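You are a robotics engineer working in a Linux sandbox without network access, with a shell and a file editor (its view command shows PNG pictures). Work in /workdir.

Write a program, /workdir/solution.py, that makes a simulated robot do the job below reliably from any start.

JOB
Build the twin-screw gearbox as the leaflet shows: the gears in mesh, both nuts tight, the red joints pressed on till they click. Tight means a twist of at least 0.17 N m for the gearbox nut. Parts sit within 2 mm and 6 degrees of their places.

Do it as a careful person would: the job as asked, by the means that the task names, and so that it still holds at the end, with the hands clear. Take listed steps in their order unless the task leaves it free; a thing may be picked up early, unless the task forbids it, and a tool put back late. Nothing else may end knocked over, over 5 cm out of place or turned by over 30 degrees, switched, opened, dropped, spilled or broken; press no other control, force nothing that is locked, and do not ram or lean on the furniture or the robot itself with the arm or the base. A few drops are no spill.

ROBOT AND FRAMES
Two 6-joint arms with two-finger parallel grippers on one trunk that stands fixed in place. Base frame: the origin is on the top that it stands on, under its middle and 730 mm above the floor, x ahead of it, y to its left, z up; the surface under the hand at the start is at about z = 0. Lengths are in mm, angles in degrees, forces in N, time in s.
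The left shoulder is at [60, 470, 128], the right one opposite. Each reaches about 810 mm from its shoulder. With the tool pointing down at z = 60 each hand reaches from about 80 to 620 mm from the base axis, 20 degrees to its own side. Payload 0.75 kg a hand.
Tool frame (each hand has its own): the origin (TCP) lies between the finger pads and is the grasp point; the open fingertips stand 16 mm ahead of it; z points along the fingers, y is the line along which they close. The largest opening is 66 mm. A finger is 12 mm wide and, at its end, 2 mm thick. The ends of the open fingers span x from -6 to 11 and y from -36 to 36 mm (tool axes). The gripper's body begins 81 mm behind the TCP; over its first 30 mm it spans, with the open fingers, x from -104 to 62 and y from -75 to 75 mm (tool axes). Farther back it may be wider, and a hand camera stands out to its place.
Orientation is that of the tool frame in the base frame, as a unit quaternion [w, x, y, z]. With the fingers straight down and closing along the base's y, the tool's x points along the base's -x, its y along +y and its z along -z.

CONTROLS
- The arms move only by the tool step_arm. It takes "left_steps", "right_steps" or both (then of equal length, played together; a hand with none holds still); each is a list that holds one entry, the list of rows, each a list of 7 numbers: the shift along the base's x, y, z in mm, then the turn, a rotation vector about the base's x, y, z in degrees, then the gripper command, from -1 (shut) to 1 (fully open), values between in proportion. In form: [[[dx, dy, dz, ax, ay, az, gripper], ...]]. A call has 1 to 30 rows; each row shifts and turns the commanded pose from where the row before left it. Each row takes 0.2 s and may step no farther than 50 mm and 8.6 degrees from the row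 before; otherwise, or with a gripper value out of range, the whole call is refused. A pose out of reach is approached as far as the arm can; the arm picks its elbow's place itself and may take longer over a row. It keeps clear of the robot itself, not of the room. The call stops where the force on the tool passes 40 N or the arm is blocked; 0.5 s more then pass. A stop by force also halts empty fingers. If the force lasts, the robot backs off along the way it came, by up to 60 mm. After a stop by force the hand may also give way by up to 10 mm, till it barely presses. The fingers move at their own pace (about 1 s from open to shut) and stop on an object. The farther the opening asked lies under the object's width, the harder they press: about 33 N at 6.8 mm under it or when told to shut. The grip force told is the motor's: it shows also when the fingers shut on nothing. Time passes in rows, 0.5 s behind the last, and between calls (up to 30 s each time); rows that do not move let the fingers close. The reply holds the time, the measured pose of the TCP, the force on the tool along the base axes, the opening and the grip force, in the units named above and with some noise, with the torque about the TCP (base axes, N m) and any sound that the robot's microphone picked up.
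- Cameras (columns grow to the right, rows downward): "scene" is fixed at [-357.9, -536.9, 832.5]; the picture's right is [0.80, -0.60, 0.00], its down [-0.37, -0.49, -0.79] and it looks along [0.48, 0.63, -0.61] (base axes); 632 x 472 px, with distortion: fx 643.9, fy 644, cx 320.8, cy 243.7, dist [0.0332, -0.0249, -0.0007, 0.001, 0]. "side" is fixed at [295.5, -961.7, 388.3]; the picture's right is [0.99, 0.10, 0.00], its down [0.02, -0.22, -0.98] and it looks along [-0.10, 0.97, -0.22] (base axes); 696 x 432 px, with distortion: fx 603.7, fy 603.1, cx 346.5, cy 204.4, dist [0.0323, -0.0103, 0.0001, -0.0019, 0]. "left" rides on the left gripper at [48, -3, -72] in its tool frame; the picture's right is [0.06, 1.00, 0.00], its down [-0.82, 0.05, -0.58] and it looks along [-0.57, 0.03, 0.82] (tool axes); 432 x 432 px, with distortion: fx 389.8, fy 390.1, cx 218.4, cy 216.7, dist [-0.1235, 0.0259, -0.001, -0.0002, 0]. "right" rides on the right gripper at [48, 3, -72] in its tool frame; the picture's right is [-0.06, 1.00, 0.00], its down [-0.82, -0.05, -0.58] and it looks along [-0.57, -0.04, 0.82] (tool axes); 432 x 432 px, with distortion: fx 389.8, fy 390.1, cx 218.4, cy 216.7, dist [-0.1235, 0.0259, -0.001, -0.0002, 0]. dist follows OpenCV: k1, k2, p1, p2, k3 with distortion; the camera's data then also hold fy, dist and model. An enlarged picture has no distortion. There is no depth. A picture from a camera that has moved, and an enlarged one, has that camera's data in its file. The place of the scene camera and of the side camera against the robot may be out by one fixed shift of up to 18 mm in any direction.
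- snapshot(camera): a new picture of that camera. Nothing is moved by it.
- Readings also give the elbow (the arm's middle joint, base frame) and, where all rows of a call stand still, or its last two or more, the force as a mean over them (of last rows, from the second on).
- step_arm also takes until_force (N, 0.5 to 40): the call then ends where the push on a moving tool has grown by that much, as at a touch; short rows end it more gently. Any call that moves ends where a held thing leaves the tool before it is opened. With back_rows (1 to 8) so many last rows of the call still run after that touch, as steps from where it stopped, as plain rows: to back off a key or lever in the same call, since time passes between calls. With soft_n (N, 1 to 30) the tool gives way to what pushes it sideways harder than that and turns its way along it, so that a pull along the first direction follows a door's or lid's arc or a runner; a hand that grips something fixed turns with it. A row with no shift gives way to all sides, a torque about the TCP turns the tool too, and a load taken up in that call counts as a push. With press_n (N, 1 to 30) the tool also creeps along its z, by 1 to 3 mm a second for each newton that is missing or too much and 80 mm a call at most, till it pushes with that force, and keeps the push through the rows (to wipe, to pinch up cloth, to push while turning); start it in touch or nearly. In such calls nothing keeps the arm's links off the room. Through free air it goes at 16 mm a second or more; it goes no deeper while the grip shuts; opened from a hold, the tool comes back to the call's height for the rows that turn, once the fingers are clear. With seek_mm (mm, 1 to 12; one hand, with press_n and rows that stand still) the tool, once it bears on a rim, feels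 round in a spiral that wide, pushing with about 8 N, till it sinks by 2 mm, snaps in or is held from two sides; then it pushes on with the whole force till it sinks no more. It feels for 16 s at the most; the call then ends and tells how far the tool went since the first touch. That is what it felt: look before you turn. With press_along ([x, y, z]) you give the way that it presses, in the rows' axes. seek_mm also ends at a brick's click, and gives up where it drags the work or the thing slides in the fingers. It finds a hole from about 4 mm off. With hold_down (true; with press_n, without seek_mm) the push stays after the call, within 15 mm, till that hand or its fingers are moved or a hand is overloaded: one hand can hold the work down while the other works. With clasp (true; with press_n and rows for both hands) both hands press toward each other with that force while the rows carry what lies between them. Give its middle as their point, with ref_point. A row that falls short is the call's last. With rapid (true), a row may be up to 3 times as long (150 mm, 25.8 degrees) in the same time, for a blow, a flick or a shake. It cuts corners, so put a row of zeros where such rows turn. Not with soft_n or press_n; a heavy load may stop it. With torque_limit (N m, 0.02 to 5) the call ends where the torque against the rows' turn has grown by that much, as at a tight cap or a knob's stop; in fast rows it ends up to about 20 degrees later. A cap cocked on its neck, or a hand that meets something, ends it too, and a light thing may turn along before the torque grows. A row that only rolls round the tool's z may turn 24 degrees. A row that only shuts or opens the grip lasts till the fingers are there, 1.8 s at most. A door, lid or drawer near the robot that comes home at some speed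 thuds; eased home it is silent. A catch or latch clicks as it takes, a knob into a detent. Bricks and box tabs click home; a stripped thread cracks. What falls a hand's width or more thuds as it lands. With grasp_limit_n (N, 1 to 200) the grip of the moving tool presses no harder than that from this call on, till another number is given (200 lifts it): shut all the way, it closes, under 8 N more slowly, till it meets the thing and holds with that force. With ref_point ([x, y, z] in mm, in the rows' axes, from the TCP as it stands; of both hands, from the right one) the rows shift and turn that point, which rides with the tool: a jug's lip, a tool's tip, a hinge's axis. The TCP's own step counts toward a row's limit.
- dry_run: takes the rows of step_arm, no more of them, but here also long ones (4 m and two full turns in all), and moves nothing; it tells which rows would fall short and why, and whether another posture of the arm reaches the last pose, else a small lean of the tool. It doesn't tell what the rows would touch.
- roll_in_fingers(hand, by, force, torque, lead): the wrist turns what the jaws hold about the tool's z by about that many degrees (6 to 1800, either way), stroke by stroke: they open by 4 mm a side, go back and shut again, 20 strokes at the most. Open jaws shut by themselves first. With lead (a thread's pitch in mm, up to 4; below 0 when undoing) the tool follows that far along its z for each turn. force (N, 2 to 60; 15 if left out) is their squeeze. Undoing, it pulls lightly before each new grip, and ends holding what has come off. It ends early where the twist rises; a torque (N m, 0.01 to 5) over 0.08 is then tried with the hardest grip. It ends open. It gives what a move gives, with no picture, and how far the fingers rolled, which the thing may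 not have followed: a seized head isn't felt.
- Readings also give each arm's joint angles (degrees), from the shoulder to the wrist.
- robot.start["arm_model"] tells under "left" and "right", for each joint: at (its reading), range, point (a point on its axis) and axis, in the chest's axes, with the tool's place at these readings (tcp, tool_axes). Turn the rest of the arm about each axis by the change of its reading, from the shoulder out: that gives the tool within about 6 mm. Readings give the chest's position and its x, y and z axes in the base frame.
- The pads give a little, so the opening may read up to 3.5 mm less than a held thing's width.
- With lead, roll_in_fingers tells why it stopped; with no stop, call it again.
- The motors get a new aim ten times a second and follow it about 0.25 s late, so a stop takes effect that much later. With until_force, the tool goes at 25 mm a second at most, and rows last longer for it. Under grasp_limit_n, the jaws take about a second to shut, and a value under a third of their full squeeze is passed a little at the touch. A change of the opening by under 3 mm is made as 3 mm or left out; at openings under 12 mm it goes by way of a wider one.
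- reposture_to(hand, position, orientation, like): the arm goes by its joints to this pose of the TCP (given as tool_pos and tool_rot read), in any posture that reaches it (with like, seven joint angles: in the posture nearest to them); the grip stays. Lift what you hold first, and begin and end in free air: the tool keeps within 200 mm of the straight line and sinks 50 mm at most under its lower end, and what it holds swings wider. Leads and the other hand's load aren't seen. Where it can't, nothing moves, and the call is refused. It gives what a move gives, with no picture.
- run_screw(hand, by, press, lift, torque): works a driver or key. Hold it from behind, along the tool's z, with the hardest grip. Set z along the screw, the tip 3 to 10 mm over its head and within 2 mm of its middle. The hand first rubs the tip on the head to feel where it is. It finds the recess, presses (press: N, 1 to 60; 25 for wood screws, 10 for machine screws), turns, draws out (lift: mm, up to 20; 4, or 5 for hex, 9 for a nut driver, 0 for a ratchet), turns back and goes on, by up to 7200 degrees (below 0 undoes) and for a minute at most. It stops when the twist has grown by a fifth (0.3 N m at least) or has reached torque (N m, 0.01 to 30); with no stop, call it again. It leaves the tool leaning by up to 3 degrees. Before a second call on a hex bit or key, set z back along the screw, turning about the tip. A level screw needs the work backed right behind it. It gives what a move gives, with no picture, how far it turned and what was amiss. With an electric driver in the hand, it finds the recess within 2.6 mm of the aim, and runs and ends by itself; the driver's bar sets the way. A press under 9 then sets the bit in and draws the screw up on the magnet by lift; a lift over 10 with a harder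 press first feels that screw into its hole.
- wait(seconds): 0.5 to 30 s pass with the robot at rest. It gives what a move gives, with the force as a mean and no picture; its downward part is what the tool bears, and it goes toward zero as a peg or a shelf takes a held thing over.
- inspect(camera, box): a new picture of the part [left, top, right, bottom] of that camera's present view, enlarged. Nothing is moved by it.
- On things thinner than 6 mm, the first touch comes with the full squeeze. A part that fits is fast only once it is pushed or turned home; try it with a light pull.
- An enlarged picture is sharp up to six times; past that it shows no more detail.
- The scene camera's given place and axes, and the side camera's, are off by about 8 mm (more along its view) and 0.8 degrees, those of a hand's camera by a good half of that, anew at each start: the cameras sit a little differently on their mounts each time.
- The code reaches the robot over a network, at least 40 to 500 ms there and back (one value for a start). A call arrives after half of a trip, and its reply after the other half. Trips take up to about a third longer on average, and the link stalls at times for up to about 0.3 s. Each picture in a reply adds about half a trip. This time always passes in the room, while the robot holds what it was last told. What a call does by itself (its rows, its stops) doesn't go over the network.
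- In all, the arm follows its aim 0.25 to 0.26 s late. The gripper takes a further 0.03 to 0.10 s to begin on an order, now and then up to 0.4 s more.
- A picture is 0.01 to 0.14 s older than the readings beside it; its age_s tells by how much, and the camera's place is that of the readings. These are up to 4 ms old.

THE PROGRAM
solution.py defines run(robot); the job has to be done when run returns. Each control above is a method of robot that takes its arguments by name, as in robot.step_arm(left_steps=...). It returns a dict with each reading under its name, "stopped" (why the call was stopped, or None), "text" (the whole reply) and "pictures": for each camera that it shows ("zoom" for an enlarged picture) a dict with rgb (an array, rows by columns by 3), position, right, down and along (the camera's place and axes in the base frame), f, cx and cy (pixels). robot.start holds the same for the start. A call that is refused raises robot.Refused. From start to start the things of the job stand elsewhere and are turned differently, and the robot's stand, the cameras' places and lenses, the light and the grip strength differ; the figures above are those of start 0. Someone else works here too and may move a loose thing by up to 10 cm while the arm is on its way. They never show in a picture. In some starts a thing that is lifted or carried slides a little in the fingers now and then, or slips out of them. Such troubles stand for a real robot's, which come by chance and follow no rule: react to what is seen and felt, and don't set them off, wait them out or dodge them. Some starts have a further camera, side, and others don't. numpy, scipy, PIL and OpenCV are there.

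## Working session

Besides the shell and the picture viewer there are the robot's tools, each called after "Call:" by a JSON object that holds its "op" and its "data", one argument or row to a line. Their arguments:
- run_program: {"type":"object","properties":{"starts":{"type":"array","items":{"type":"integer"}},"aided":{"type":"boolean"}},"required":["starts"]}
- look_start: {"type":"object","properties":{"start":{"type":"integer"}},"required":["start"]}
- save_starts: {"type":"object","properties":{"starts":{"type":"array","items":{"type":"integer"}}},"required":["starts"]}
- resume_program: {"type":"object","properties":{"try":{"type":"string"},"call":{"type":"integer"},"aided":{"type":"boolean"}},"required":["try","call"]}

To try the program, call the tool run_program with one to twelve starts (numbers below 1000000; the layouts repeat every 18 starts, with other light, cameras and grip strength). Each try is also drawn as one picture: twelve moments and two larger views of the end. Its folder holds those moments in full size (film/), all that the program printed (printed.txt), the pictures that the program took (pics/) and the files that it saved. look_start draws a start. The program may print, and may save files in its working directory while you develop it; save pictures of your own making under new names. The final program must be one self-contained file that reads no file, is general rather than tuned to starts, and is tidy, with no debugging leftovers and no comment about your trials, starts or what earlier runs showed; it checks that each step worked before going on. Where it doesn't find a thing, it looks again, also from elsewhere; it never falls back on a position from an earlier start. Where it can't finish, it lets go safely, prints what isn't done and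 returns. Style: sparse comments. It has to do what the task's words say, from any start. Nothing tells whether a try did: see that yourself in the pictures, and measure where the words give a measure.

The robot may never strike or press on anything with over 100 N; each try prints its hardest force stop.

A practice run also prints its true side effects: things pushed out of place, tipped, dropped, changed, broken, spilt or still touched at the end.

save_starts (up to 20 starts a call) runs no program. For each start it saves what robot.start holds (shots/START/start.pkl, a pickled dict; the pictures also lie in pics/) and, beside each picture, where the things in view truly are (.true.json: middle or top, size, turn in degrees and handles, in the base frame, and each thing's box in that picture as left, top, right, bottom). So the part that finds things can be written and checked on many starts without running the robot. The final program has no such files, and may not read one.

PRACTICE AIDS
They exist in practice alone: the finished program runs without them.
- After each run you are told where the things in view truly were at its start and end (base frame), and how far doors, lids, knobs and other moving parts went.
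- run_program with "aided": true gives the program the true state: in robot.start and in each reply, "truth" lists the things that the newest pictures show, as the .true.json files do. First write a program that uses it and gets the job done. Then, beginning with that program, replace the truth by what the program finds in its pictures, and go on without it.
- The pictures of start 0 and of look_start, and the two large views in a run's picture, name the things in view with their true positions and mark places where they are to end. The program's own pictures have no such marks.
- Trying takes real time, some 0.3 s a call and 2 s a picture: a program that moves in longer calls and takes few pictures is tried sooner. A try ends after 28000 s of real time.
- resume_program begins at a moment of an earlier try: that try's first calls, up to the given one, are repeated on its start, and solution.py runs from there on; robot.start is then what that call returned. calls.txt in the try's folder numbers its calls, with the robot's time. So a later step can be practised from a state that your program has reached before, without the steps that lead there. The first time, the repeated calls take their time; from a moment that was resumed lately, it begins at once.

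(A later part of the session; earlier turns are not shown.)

View /tmp/m.png

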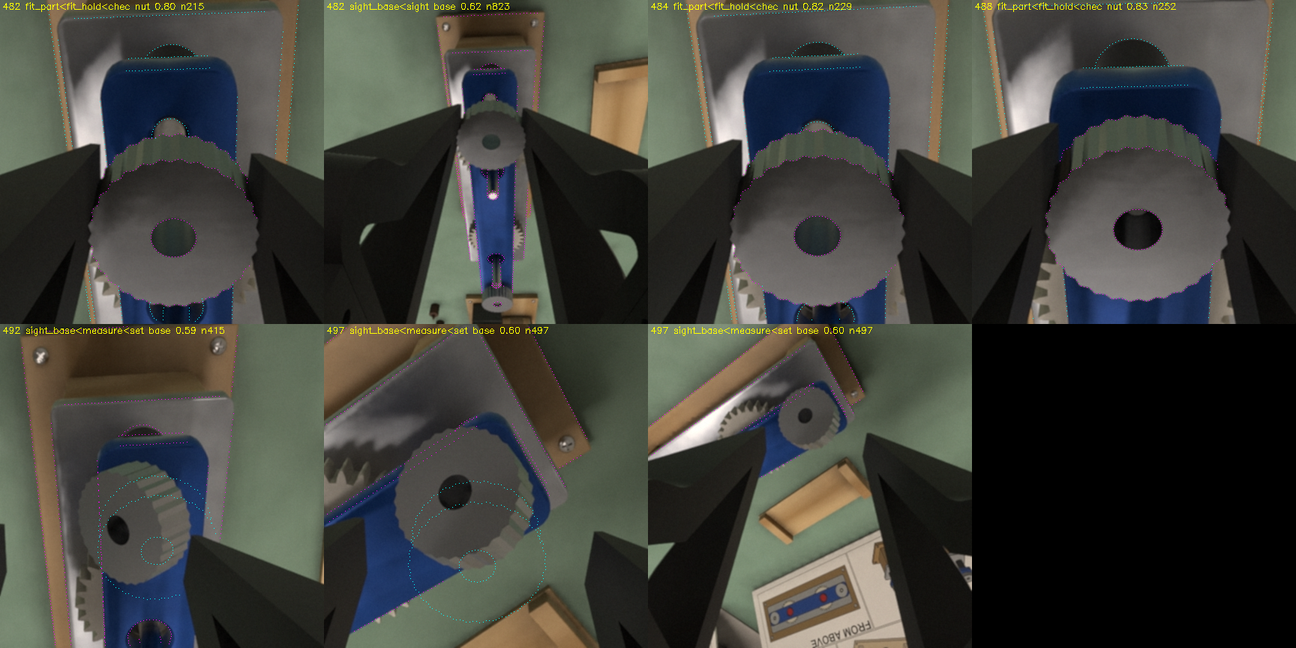

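```bash
cd /workdir; ls; wc -l src/*.py; cat mk.sh; cat dbg.py; cat exp3.py; cat exp8.py
```

```text
basecases.pkl
bases.pkl
body.pkl
ck.sh
dbg.py
dev.py
ed.py
exp1.py
exp2.py
exp3.py
exp4.py
exp5.py
exp6.py
exp7.py
exp8.py
explib.py
fing.pkl
fric.pkl
lint.py
logs.py
mk.sh
mont.py
old
pics
runs
shots
show_truth.py
solution.py
src
start0
survey_data.py
t_bar.py
t_base.py
t_blob.py
t_body.py
t_body2.py
t_body3.py
t_cal.py
t_dist.py
t_exam.py
t_f0.py
t_fake.py
t_fing.py
t_fric.py
t_j.py
t_map.py
t_moves.py
t_plan.py
t_play.py
t_play2.py
t_sag.py
t_shape.py
t_spot.py
t_text.py
t_x.py
v0.py
vs.pkl
vs2.pkl
  107 src/a_geometry.py
  239 src/b_vision.py
  103 src/c_shapes.py
  286 src/d_arm.py
  212 src/e_table.py
  136 src/f_plan.py
  195 src/g_look.py
  185 src/h_handle.py
  413 src/i_build.py
 1876 total
#!/bin/sh
cat src/*.py "$@" > solution.py
python3 -c "import ast;ast.parse(open('solution.py').read())"

# ======== development wrapper
import pickle, sys, time, traceback, os, io, base64, zlib
np.set_printoptions(precision=2, suppress=True, linewidth=200)
FITS, MOVES, TEXTS, _fit, _send = [], [], [], fit, Arm.send
def _who(n=2):
    f = sys._getframe(n); out = []
    while f and len(out) < 3 and f.f_code.co_name != 'run':
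        if f.f_code.co_name[0] != '<': out.append(f.f_code.co_name)
        f = f.f_back
    return '<'.join(out)
def _names():
    return {id(BASE): 'base', **{id(k.toothless): k.name + '-' for k in KINDS}, **{id(k.shape): k.name for k in KINDS}, **{id(s): 'finger' for s in FINGERS.values()}}
PICS = {}
def fit(views, bodies, modes, others=(), about=None, tries=8):
    r = _fit(views, bodies, modes, others, about, tries)
    N = _names(); pack = lambda bs, M=np.eye(4): [(N.get(id(s), '?'), M @ T) for s, T in bs]
    for v in views:
        if not hasattr(v, 'n'):
            v.n = len(PICS); PICS[v.n] = dict(jpg=cv2.imencode('.png', v.rgb)[1], f=v.f, c=v.centre, camera=v.camera, fingers=[T for _, T in v.fingers], call=CALLS[0])
    FITS.append(dict(who=_who(), views=[v.n for v in views], bodies=pack(bodies, r.motion), start=pack(bodies), others=pack(others), score=r.score, count=r.count, modes=modes, about=about))
    return r
def _dsend(self, commands, stride=36, **o):
    q0, c0 = self.q, self.command
    r = _send(self, commands, stride, **o)
    MOVES.append(dict(arm=self.name, who=_who(), q0=q0, c0=c0, commands=commands, q=self.q, stopped=r, force=self.force, o=o, call=CALLS[0], bearing=self.bearing(self.q)))
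    return r
Arm.send = _dsend
CALLS = [0]
class Counting:
    def __init__(self, robot): self._r = robot; self.start = robot.start; self.Refused = robot.Refused; self.clock = 0
    def __getattr__(self, n):
        def call(**k):
            CALLS[0] += 1
            r = getattr(self._r, n)(**k); self.clock = r.get("clock", self.clock)
            TEXTS.append((CALLS[0], n, {a: b for a, b in k.items() if 'steps' not in a}, r['text']))
            extra = {a: r[a] for a in r if 'sound' in a or 'heard' in a}
            if extra or r.get('stopped'): say('   !', n, r.get('stopped'), extra)
            return r
        return call
SAY = open('say.txt', 'w')
def say(*a): print('[%d]' % CALLS[0], *[round(float(x), 2) if isinstance(x, (float, np.floating)) else x for x in a], flush=True, file=SAY)
class _P(pickle.Pickler):
    def persistent_id(s, o):
        if isinstance(o, Kind): return 'K' + o.name
        if isinstance(o, Counting): return 'robot'
        if isinstance(o, type) and o.__name__ in globals() and globals()[o.__name__] is o: return 'C' + o.__name__
    def reducer_override(s, o):
        if type(o).__name__ in ('Builder', 'Arm', 'Scene', 'Part', 'Linkage'): return object.__new__, (type(o),), o.__dict__
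        return NotImplemented
K = [0]
def checkpoint(B, k, step=None):
    if k == 'fin':
        if step.kind not in STOPS: return
        k = K[0] + .5
    else: K[0] = k
    B.scene.gaps = {}
    f = io.BytesIO()
    for a in B.arms: a.reply = None; a.lens = {**a.lens, 'rgb': np.zeros_like(a.lens['rgb'])}
    _P(f).dump((B, k, CALLS[0])); open('ck_%04.1f_%d.pkl' % (k, CALLS[0]), 'wb').write(zlib.compress(f.getvalue()))
def restore(robot, blob):
    class U(pickle.Unpickler):
        def persistent_load(s, p): return robot if p == 'robot' else globals()[p[1:]] if p[0] == 'C' else {k.name: k for k in KINDS}[p[1:]]
    B, k, CALLS[0] = U(io.BytesIO(zlib.decompress(base64.b64decode(blob)))).load()
    B.mishaps = []
    for a in B.arms: a.sense = np.sign(a.linkage.axes[5] @ a.linkage.tool[:3, 2])
    return B, k
_main = experiment if 'experiment' in globals() else run
EXTRA = {}
def run(robot):
    robot = Counting(robot)
    try: _main(robot)
    except BaseException: traceback.print_exc(limit=-2, file=sys.stdout)
    pickle.dump(dict(fits=FITS, moves=MOVES, pics=PICS, texts=TEXTS, **EXTRA), open('log.pkl', 'wb'))
    print('calls', CALLS[0], 'clock', robot.clock, 'cpu %.0f' % time.process_time())


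_run = run
def experiment(robot):
    if 'BLOB' not in globals(): return _run(robot)
    B,k0=restore(robot,BLOB)
    for k,step in list(enumerate(leaflet()))[int(k0):]:
        checkpoint(B,k)
        B.persist(B.build,step)
    B.persist(B.finish)

def things(arm,box=(0,0,432,432)):
    t=arm.robot.inspect(camera=arm.name,box=list(box)).get('truth',[]);return t['things'] if isinstance(t,dict) else t
_cinch=Tightening.cinch
def cinch(self,height,limit):
    def yaw():
        T=self.part_at(0)[:3,3];return [x['yaw'] for x in things(self.arm,(100,60,340,300)) if x['name']=='gearbox nut' and norm(np.array(x['centre'])-T)<40]
    if limit==0.2: say('  yaw',yaw())
    r=_cinch(self,height,limit);say('  yaw',yaw());return r
Tightening.cinch=cinch
```

```bash
cd /workdir; cat src/a_geometry.py src/b_vision.py src/c_shapes.py
```

```text
"""Builds the twin-screw gearbox in the order of its leaflet.

Poses are 4 x 4 matrices; twists are [x, y, z in mm, rotation vector in degrees].
"""
import itertools
from collections import namedtuple
from contextlib import suppress

import cv2
import numpy as np
from scipy.spatial import ConvexHull, cKDTree
from scipy.spatial.transform import Rotation

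RAD = np.pi / 180
X, Y, Z = np.eye(3)


class Failed(Exception):
    """A step did not work."""


# ---------------------------------------------------------------- geometry

def norm(v):
    return float(np.linalg.norm(v))


def unit(v):
    return np.asarray(v, float) / max(norm(v), 1e-12)


def wrap(angle, period=360):
    return (angle + period / 2) % period - period / 2


def angle_between(a, b):
    return np.arccos(np.clip(unit(a) @ unit(b), -1, 1)) / RAD


def pose(rotation=np.eye(3), position=(0, 0, 0)):
    T = np.eye(4)
    T[:3, :3], T[:3, 3] = rotation, position
    return T


def shift(*position):
    return pose(position=np.ravel(position))


def turn(axis, angle=1.0, about=(0, 0, 0)):
    R = cv2.Rodrigues(np.asarray(axis, float) * angle * RAD)[0]
    return pose(R, about - R @ about)


def inv(T):
    return pose(T[:3, :3].T, -T[:3, :3].T @ T[:3, 3])


def apply(T, points):
    return np.asarray(points, float) @ T[:3, :3].T + T[:3, 3]


def motion(twist, about):
    return shift(twist[:3]) @ turn(twist[3:], about=about)


def moved(T, twist):
    return motion(twist, T[:3, 3]) @ T


def difference(A, B):
    """The twist that takes B to A."""
    return np.r_[A[:3, 3] - B[:3, 3], Rotation.from_matrix(A[:3, :3] @ B[:3, :3].T).as_rotvec() / RAD]


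def transfer(offset):
    """Turns twists about one point into twists about a point at this offset from it."""
    M = np.eye(6)
    M[:3, 3:] = np.cross(np.eye(3), offset).T * RAD
    return M


def nearest_rotation(M):
    left, _, right = np.linalg.svd(M)
    return left @ right


def aligned(T, axis):
    """T with its z turned the shortest way onto axis."""
    normal = np.cross(T[:3, 2], axis)
    normal = unit(normal) if norm(normal) > 1e-9 else T[:3, 0]
    return turn(normal, angle_between(T[:3, 2], axis), T[:3, 3]) @ T


def heading(v):
    return np.arctan2(v[1], v[0]) / RAD


def spread(mm, degrees, frame=np.eye(4)):
    """Standard deviations along and about the axes of a frame, as columns of twists."""
    sd = np.r_[np.broadcast_to(mm, 3), np.broadcast_to(degrees, 3)]
    return (np.kron(np.eye(2), frame[:3, :3]) * sd)[:, sd > 0]


DOWN = turn(Y, 180)


# ---------------------------------------------------------------- fitting shapes to pictures

def hull(corners):
    return np.unique(ConvexHull(corners).equations.round(6), axis=0)


def box_corners(low, high):
    return np.array(list(itertools.product(*zip(low, high))), float)


class Shape:
    """Visible edges (lines, rings, rod outlines) and the solids (rods, drums, blocks) that hide them.

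    A ring is (x, y, z, radius, depth under the face); rods and drums are (x, y, z0, z1, radius).
    """

    def __init__(self, lines=(), rings=(), rods=(), drums=(), blocks=()):
        self.lines = np.array(lines, float).reshape(-1, 2, 3)
        self.rings, self.rods = list(rings), list(rods)
        self.drums = list(rods) + list(drums)
        self.blocks = [hull(corners) for corners in blocks]

    def edges(self, eye, scale):
        """Points on the edges, their tangents and their depths under a face; scale is px per mm at 1 mm."""
        lines = list(self.lines)
        for x, y, z0, z1, r in self.rods:
            facing = np.arctan2(eye[1] - y, eye[0] - x)
            half = np.arccos(min(1, r / max(np.hypot(eye[0] - x, eye[1] - y), 1e-6)))
            for a in (facing - half, facing + half):
                lines.append(np.array([[x + r * np.cos(a), y + r * np.sin(a), z] for z in (z0, z1)]))
        a, b = np.array(lines).reshape(-1, 2, 3).transpose(1, 0, 2)
        ray = (a + b) / 2 - eye
        counts = (np.linalg.norm(np.cross(b - a, ray), axis=1) * scale / (ray * ray).sum(1)).clip(1, 250).astype(int)
        line = np.repeat(np.arange(len(a)), counts)
        share = (np.arange(len(line)) - (np.cumsum(counts) - counts)[line] + 0.5) / counts[line]
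        span = (b - a)[line]
        out = [np.c_[a[line] + share[:, None] * span, span / np.linalg.norm(span, axis=1, keepdims=True), 0 * share]]
        for x, y, z, r, depth in self.rings:
            n = int(np.clip(2 * np.pi * r * scale / norm(eye - (x, y, z)), 8, 200))
            a = np.arange(n) * 2 * np.pi / n
            out.append(np.c_[x + r * np.cos(a), y + r * np.sin(a), z + 0 * a, -np.sin(a), np.cos(a), 0 * a, depth + 0 * a])
        out = np.vstack(out)
        return out[:, :3], out[:, 3:6], out[:, 6]

    def hides(self, points, eye, margin):
        """Which points lie behind the solids, these grown by margin."""
        d = eye - points + 1e-7
        hidden = np.zeros(len(points), bool)
        for x, y, z0, z1, r in self.drums:
            p = points[:, :2] - (x, y)
            a, b = (d[:, :2] ** 2).sum(1), (p * d[:, :2]).sum(1)
            disc = b * b - a * ((p * p).sum(1) - (r + margin) ** 2)
            root = np.sqrt(np.maximum(disc, 0))
            ends = (np.array([[z0 - margin], [z1 + margin]]) - points[:, 2]) / d[:, 2]
            enter, leave = np.maximum((-b - root) / a, ends.min(0)), np.minimum((-b + root) / a, ends.max(0))
            hidden |= (enter < leave) & (leave > 0) & (enter < 1)
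        for planes in self.blocks:
            rate = d @ planes[:, :3].T + 1e-12
            t = (margin - planes[:, 3] - points @ planes[:, :3].T) / rate
            hidden |= np.where(rate < 0, t, 0).max(1).clip(0) < np.where(rate > 0, t, 1).min(1).clip(None, 1)
        return hidden

    def distance(self, points):
        """How far the points lie outside the solids."""
        out = [(points @ planes[:, :3].T + planes[:, 3]).max(1) for planes in self.blocks]
        for x, y, z0, z1, r in self.drums:
            gaps = np.c_[np.hypot(*(points[:, :2] - (x, y)).T) - r, abs(points[:, 2] - (z0 + z1) / 2) - (z1 - z0) / 2]
            out.append(np.hypot(*gaps.clip(0).T) + gaps.max(1).clip(None, 0))
        return np.min(out, 0)


Body = namedtuple('Body', 'shape pose')
Fit = namedtuple('Fit', 'motion score count information')


class View:
    """An undistorted picture with its camera's pose and its oriented edge points."""

    def __init__(self, picture, camera, fingers=()):
        self.rgb, self.camera, self.fingers = picture['rgb'], camera, list(fingers)
        self.f, self.centre = picture['f'], np.array([picture['cx'], picture['cy']])
        self.size = np.array(self.rgb.shape[1::-1])
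        self.find_edges()

    def find_edges(self):
        image = cv2.GaussianBlur(self.rgb.astype(np.float32), (0, 0), 0.9)
        image += 0.6 * (cv2.GaussianBlur(image, (0, 0), 0.7) - cv2.GaussianBlur(image.mean(2), (0, 0), 0.7)[..., None])
        gx, gy = cv2.Scharr(image, -1, 1, 0) / 32, cv2.Scharr(image, -1, 0, 1) / 32
        a, b = (gx * gx - gy * gy).sum(2), 2 * (gx * gy).sum(2)
        strength, angle = np.sqrt(np.hypot(a, b)), np.arctan2(b, a) / 2
        floor = max(1.6, 2.8 * np.percentile(strength, 35))
        grid = np.mgrid[:self.size[1], :self.size[0]][::-1].astype(np.float32)
        step = np.array([np.cos(angle), np.sin(angle)])
        before, after = (cv2.remap(strength, *(grid + s * step), cv2.INTER_LINEAR) for s in (-1, 1))
        peak = (strength > floor) & (strength >= before) & (strength > after)
        peak[:2], peak[-2:], peak[:, :2], peak[:, -2:] = False, False, False, False
        offset = 0.5 * (before - after)[peak] / (before - 2 * strength + after)[peak]
        self.points = (grid[:, peak] + offset * step[:, peak]).T
        self.normals = step[:, peak].T
        self.weights = strength[peak] ** 2 / (strength[peak] ** 2 + (1.5 * floor) ** 2)
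        self.trees, self.maps = {}, {}

    def project(self, points):
        q = (points - self.camera[:3, 3]) @ self.camera[:3, :3]
        return q[..., :2] / np.maximum(q[..., 2:], 1) * self.f + self.centre

    def rays(self, pixels):
        q = (np.asarray(pixels) - self.centre) / self.f
        return np.concatenate([q, np.ones_like(q[..., :1])], -1) @ self.camera[:3, :3].T

    def on_plane(self, pixels, height):
        d, eye = self.rays(pixels), self.camera[:3, 3]
        return eye + d * (height - eye[2]) / np.minimum(d[..., 2:], -1e-3)

    def inside(self, pixels, border=3):
        return ((pixels > border) & (pixels < self.size - 1 - border)).all(-1)

    def hidden(self, points, bodies, margin=-0.15):
        out = np.zeros(len(points), bool)
        for shape, T in bodies:
            out |= shape.hides(apply(inv(T), points), apply(inv(T), self.camera[:3, 3]), margin)
        return out

    def outline(self, bodies, others=(), border=3):
        """The bodies' edge points that this picture should show, with their tangents."""
        out = []
        for shape, T in bodies:
            points, tangents, depth = shape.edges(apply(inv(T), self.camera[:3, 3]), self.f / 4)
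            out.append(np.c_[apply(T, points), tangents @ T[:3, :3].T, apply(T, points + np.outer(depth, Z))])
        out = np.vstack(out)
        out = out[self.inside(self.project(out[:, :3]), border)]
        out = out[~self.hidden(out[:, 6:], [*bodies, *others]) & ~self.hidden(out[:, :3], self.fingers, 0.4)]
        out = out[np.linspace(0, len(out) - 1, min(len(out), 700)).astype(int)]
        return out[:, :3], out[:, 3:6]

    def linearise(self, points, tangents, about):
        """Pixels, edge normals, and the pixels' rates for a twist about a point."""
        R = self.camera[:3, :3]
        q = (points - self.camera[:3, 3]) @ R
        depth = np.maximum(q[:, 2:], 1)
        rate = (R.T[:2] - (q[:, :2] / depth)[..., None] * R[:, 2]) * (self.f / depth)[..., None]
        along = np.einsum('nij,nj->ni', rate, tangents)
        normals = along[:, ::-1] * (-1, 1) / (np.linalg.norm(along, axis=1, keepdims=True) + 1e-9)
        rate = np.concatenate([rate, np.cross((points - about)[:, None], rate) * RAD], 2)
        return q[:, :2] / depth * self.f + self.centre, normals, rate

    def match(self, pixels, normals, sigma):
        """For each model point: how far off the like-turned edges near it lie, and how well they support it."""
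        def key(p, n):
            return np.c_[p, (2 + 2 * sigma) * np.c_[n[:, 0] ** 2 - n[:, 1] ** 2, 2 * n[:, 0] * n[:, 1]]]
        if len(self.points) < 10:
            return np.zeros(len(pixels)), np.zeros(len(pixels))
        if sigma not in self.trees:
            self.trees[sigma] = cKDTree(key(self.points, self.normals))
        distance, near = self.trees[sigma].query(key(pixels, normals), 4, distance_upper_bound=3 * sigma + 2)
        near = near % len(self.points)
        offset = ((self.points[near] - pixels[:, None]) * normals[:, None]).sum(2)
        weight = self.weights[near] * np.exp(-0.5 * ((offset / sigma) ** 2 + (distance / (1.5 * sigma + 1.5)) ** 2))
        return (weight * offset).sum(1) / (weight.sum(1) + 1e-9), weight.max(1)

    def edge_maps(self, cell):
        """One blurred map of the edges for each of eight directions."""
        if cell not in self.maps:
            maps = np.zeros((8, *(self.size[::-1] / cell + 2).astype(int)), np.float32)
            u, v = np.rint(self.points / cell).astype(int).T
            turned = np.floor(np.arctan2(self.normals[:, 1], self.normals[:, 0]) / np.pi * 8).astype(int)
            for side in (0, 1):
                np.maximum.at(maps, ((turned + side) % 8, v, u), self.weights)
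            maps = np.array([cv2.GaussianBlur(cv2.dilate(m, np.ones((2, 2))), (0, 0), 1.2) for m in maps])
            self.maps[cell] = maps - maps.mean(0)
        return self.maps[cell]

    def best_shifts(self, pixels, normals, covariance, blur, count):
        """The shifts in the picture at which most model points come to lie on like-turned edges."""
        cell = blur / 1.5
        reach = np.minimum(3.2 * np.sqrt(np.diag(covariance)) / cell + 1, 90).astype(int)
        maps = np.pad(self.edge_maps(cell), ((0, 0), (2 * reach[1],) * 2, (2 * reach[0],) * 2))
        score = np.zeros(2 * reach[::-1] + 1, np.float32)
        turned = np.rint(np.arctan2(normals[:, 1], normals[:, 0]) / np.pi * 8).astype(int) % 8
        for (u, v), k in zip(np.rint(pixels / cell + 0.5).astype(int) + reach, turned):
            patch = maps[k, max(v, 0):v + score.shape[0], max(u, 0):u + score.shape[1]]
            if patch.shape == score.shape:
                score += patch
        shifts = (np.mgrid[:score.shape[0], :score.shape[1]][::-1].transpose(1, 2, 0) - reach) * cell
        score *= np.exp(-0.02 * (shifts @ np.linalg.inv(covariance) * shifts).sum(2))
        peaks = score >= cv2.dilate(score, np.ones((5, 5)))
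        return shifts[peaks][np.argsort(-score[peaks])[:count]]


def fit(views, bodies, modes, others=(), about=None, tries=8):
    """The rigid motion, within the spread `modes`, that lays the bodies' edges on those in the pictures."""
    about = bodies[0].pose[:3, 3] if about is None else about
    random, k = np.random.default_rng(0), modes.shape[1]

    def carry(M, points, tangents):
        return apply(M, points), tangents @ M[:3, :3].T

    def outlines(a, border=3):
        M = motion(modes @ a, about)
        return [carry(inv(M), *v.outline([Body(s, M @ T) for s, T in bodies], others, border)) for v in views]

    def descend(a, samples, sigmas):
        for sigma in sigmas:
            M, centre = motion(modes @ a, about), about + (modes @ a)[:3]
            H, g, support = np.zeros((6, 6)), np.zeros(6), []
            for view, sample in zip(views, samples):
                pixels, normals, rate = view.linearise(*carry(M, *sample), centre)
                offset, weight = view.match(pixels, normals, sigma)
                J = np.einsum('ni,nij->nj', normals, rate)
                H += (J.T * weight) @ J / (4 * sigma ** 2)
                g += (J.T * weight) @ offset / (4 * sigma ** 2)
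                support.append(weight)
            step = np.linalg.solve(modes.T @ H @ modes + np.eye(k), modes.T @ g - a)
            a = a + step * (1.4 if sigma > 1 else 1)
        return a, np.concatenate(support), H

    samples = outlines(np.zeros(k), -60)
    lead, sample = max(zip(views, samples), key=lambda pair: len(pair[1][0]))
    if len(sample[0]) < 8:
        return Fit(np.eye(4), 0.0, 0, np.zeros((6, 6)))
    rate = lead.linearise(*sample, about)[2]
    mean = rate.mean(0) @ modes
    covariance = mean @ mean.T + np.eye(2)
    gain = mean.T @ np.linalg.inv(covariance)
    free = np.eye(k) - gain @ mean
    _, warps, ways = np.linalg.svd(((rate @ modes - mean) @ free).reshape(-1, k) / np.sqrt(len(rate)), full_matrices=False)
    blur = float(np.clip(np.round(norm(warps) * 0.4), 2, 5))
    starts = [np.zeros(k)]
    for n, share in enumerate([0, *np.linspace(-2.8, 2.8, tries if warps[0] > 1 else 0)]):
        a = free @ ways.T @ np.r_[share, random.normal(size=k - 1) * 0.7 * (n > 0)]
        shifted, normals, _ = lead.linearise(*carry(motion(modes @ a, about), *sample), about)
        starts += [a + gain @ offset for offset in lead.best_shifts(shifted, normals, covariance, blur, 1 if n else 3)]
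    schedule = [blur] * 3 + [s for s in (4.0, 3.0, 3.0, 2.0, 2.0) if s < blur] + [1.4, 1.4, 1.0, 1.0]
    a = max((descend(a, samples, schedule) for a in starts), key=lambda f: f[1].sum() - f[0] @ f[0])[0]
    for sigmas in ([1.4, 1.0, 1.0], [0.7] * 3):
        a, support, H = descend(a, outlines(a), sigmas)
    return Fit(motion(modes @ a, about), float(support.mean()) if len(support) else 0.0, len(support), H)


# ---------------------------------------------------------------- the shapes of things

TIP, PAD = 16.0, 4.0    # the fingertips' z and their middle's x in the tool frame
PLATE, HOLES, PINS, STUDS = 74.0, 42.0, 10.5, 84.0


def finger_section(side, back):
    return [(x, side * y, TIP - back) for x in (PAD + 5.05 + 0.204 * back, PAD - 5.05 - 0.32 * back)
            for y in (0.078 * back, 1.5 + 0.42 * back)]


def finger_shape(side):
    tip, root = finger_section(side, 0), finger_section(side, 70)
    return Shape(lines=[(tip[0], tip[2]), (tip[0], tip[1]), *zip(tip[:3], root)], blocks=[tip + root])


def rectangle(x, y, z, corner):
    return [((s * x, corner - y, z), (s * x, y - corner, z)) for s in (-1, 1)] + \
           [((corner - x, s * y, z), (x - corner, s * y, z)) for s in (-1, 1)]


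def base_shape():
    rings, rods = [], []
    blocks = [box_corners((-26, -98, PLATE - 6), (26, 98, PLATE)), box_corners((-40, -108, 0), (40, 108, 8))]
    for s in (-1, 1):
        rings += [(0, s * HOLES, PLATE, 6.5, 0), (0, s * PINS, 81.4, 5.5, 0), (0, s * PINS, 99, 2.2, 0),
                  (0, s * STUDS, 122.2, 1.9, 0), (0, s * STUDS, PLATE, 2.8, 0)]
        rods += [(0, s * PINS, PLATE, 81.4, 5.5), (0, s * PINS, 81.4, 98.3, 2.85), (0, s * STUDS, PLATE, 121.4, 2.8)]
        blocks.append(box_corners((-22, s * 78, 8), (22, s * 95, PLATE - 6)))
    return Shape(rectangle(26, 98, PLATE, 4) + rectangle(40, 108, 8, 4), rings, rods, [(0, 0, 20, PLATE - 6, 16)], blocks)


def teeth(count, z, flank):
    """The outline of a gear's face; a flank is a list of (radius, half thickness) from root to tip."""
    tooth = [(r, -t, z) for r, t in flank] + [(r, t, z) for r, t in flank[::-1]]
    lines = [line for line in itertools.pairwise(tooth) if norm(np.subtract(*line)) > 0.1]
    return [apply(turn(Z, 360 * k / count), line) for k in range(count) for line in lines]


def turned(rods, rings, drums=(), lines=()):
    """A round part from its rods and drums (z0, z1, radius) and its rings (z, radius, depth under the face)."""
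    return Shape(lines, *([(0, 0, *item) for item in items] for items in (rings, rods, drums)))


def bar_shape():
    holes = [(s * x, 0, 8, r, 0) for s in (-1, 1) for x, r in ((HOLES, 6.25), (STUDS, 3.6))]
    return Shape(rectangle(97, 13, 7.8, 5) + rectangle(97, 13, 0.2, 5), holes, blocks=[box_corners((-97, -13, 0.2), (97, 13, 7.8))])


def lying(height, lean=90):
    return shift(0, 0, height) @ turn(Y, lean)


class Kind:
    """A kind of part. Its frame lies in its lower end as built in, with z up.

    tint and area tell it from others; rests are the ways it can lie on the table, the likeliest first;
    the fingers hold it at z = grip, where it is `width` wide; its looks repeat after `period` degrees.
    """

    def __init__(self, name, shape, size, tint, area, rests, grip, width, period=0, two_way=False):
        self.name, self.shape, self.tint, self.area = name, shape, np.array(tint), area
        self.grip, self.width, self.period, self.two_way = grip, width, period, two_way
        self.radius, self.height = size
        self.toothless = Shape((), shape.rings, shape.rods, shape.drums) if 0 < period < 90 else shape
        self.middle, self.extent = np.array([0, 0, self.height / 2]), max(self.radius, self.height / 2)
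        self.rests = [shift(*-apply(rest, self.middle)[:2], 0) @ rest for rest in rests]
        rims = [(r * np.cos(a), r * np.sin(a), z) for _, _, z0, z1, r in shape.drums for z in (z0, z1) for a in np.arange(8) * 45 * RAD]
        self.corners = np.array(rims or [(x, y, z) for x in np.linspace(-97, 97, 9) for y in (-13, 13) for z in (0, 8)])


FINGERS = {side: finger_shape(side) for side in (-1, 1)}
BASE = base_shape()
UPRIGHT = np.eye(4)
BUSH = Kind(
    'bush', turned([(0.6, 7.3, 5.97), (7.3, 14.7, 8.5)], [(0.6, 5.97, 0), (7.3, 8.5, 0), (14.7, 8.5, 0), (15, 4, 0), (14.2, 3.2, 0.8),
                                                         (0, 4, 0), (0.8, 3.2, -0.8)]),
    (8.5, 15), (0.46, -0.34, -0.3), 350, [UPRIGHT, lying(15, 180), lying(8.5)], 12, 17)
LARGE_GEAR = Kind(
    'large gear', turned([(1, 14, 3), (24, 31.4, 7), (32, 63, 3)], [(1, 3, 0), (24, 7, 0), (31.4, 7, 0), (32, 6.4, 0), (63, 3, 0), (64, 2, 0)],
                         [(14, 24, 20.8)], teeth(28, 24, [(19.05, 1.35), (20.85, 0.91), (22.3, 0.3)]) + teeth(28, 14, [(21, 0.9), (22.3, 0.3)])),
    (22.3, 64), (0.19, 0.07, 0.25), 1700, [UPRIGHT, lying(1.6, 36), lying(44, 121)], 46, 6, 360 / 28)
SMALL_GEAR = Kind(
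    'small gear', turned([], [(11, 3.96, 0), (10.2, 3.16, 0.8), (11, 8.65, 0), (0, 3.96, 0)], [(0, 11, 10.5)],
                         teeth(14, 11, [(8.65, 1), (10.5, 0.86), (11.88, 0.28)]) + teeth(14, 0, [(10.7, 0.86), (11.88, 0.28)])),
    (11.9, 11), (0.23, -0.21, -0.1), 490, [UPRIGHT, lying(11.7)], 6.5, 23.3, 360 / 14, True)
SLEEVE = Kind(
    'sleeve', turned([(0.2, 27.7, 7.47)], [(0, 7.47, 0), (27.7, 7.47, 0), (28.1, 4.15, 0), (27.2, 3.33, 0.9), (0, 4.15, 0)]),
    (7.5, 28), (0.09, 0.10, -1.24), 340, [UPRIGHT, lying(7.5)], 18, 15, 0, True)
BAR = Kind('bar', bar_shape(), (97, 8), (-0.25, 0.66, -0.4), 5000, [shift(0, 0, 13), UPRIGHT], 4, 26, 180, True)
NUT = Kind(
    'nut', turned([(0, 4, 7)], [(0, 7, 0), (13, 3.3, 0), (0, 3.3, 0)], [(4, 13, 12.1)],
                  [line for z in (4, 13) for line in teeth(30, z, [(12.03, 1.26), (12.6, 0)])]),
    (12.5, 13), (0.15, 0.15, 0.2), 560, [UPRIGHT, lying(13, 180), lying(12.4)], 8, 25, 12)
JOINT = Kind(
    'joint', turned([(0.3, 14.5, 7.5), (16, 19, 4.3), (20.5, 29, 7.5)],
                    [(0, 4, 0), (0.8, 3.16, -0.8), (0.3, 7.5, 0), (12, 7.5, 0), (16, 6, 0), (19, 6, 0), (29, 7.5, 0), (30, 6.5, 0)],
                    [(14.5, 16, 6), (19, 20.5, 6), (29, 30, 6.5)]),
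    (7.5, 30), (0.96, 0.02, -0.75), 650, [lying(7.5), UPRIGHT, lying(30, 180)], 24.5, 15)
KINDS, GEARS = [BUSH, LARGE_GEAR, SMALL_GEAR, SLEEVE, BAR, NUT, JOINT], [LARGE_GEAR, SMALL_GEAR]
OTHER_TINTS = np.array([(0.33, -0.17, 0.05), (0.37, -0.05, -1.05)])    # wood, brown plugs
```

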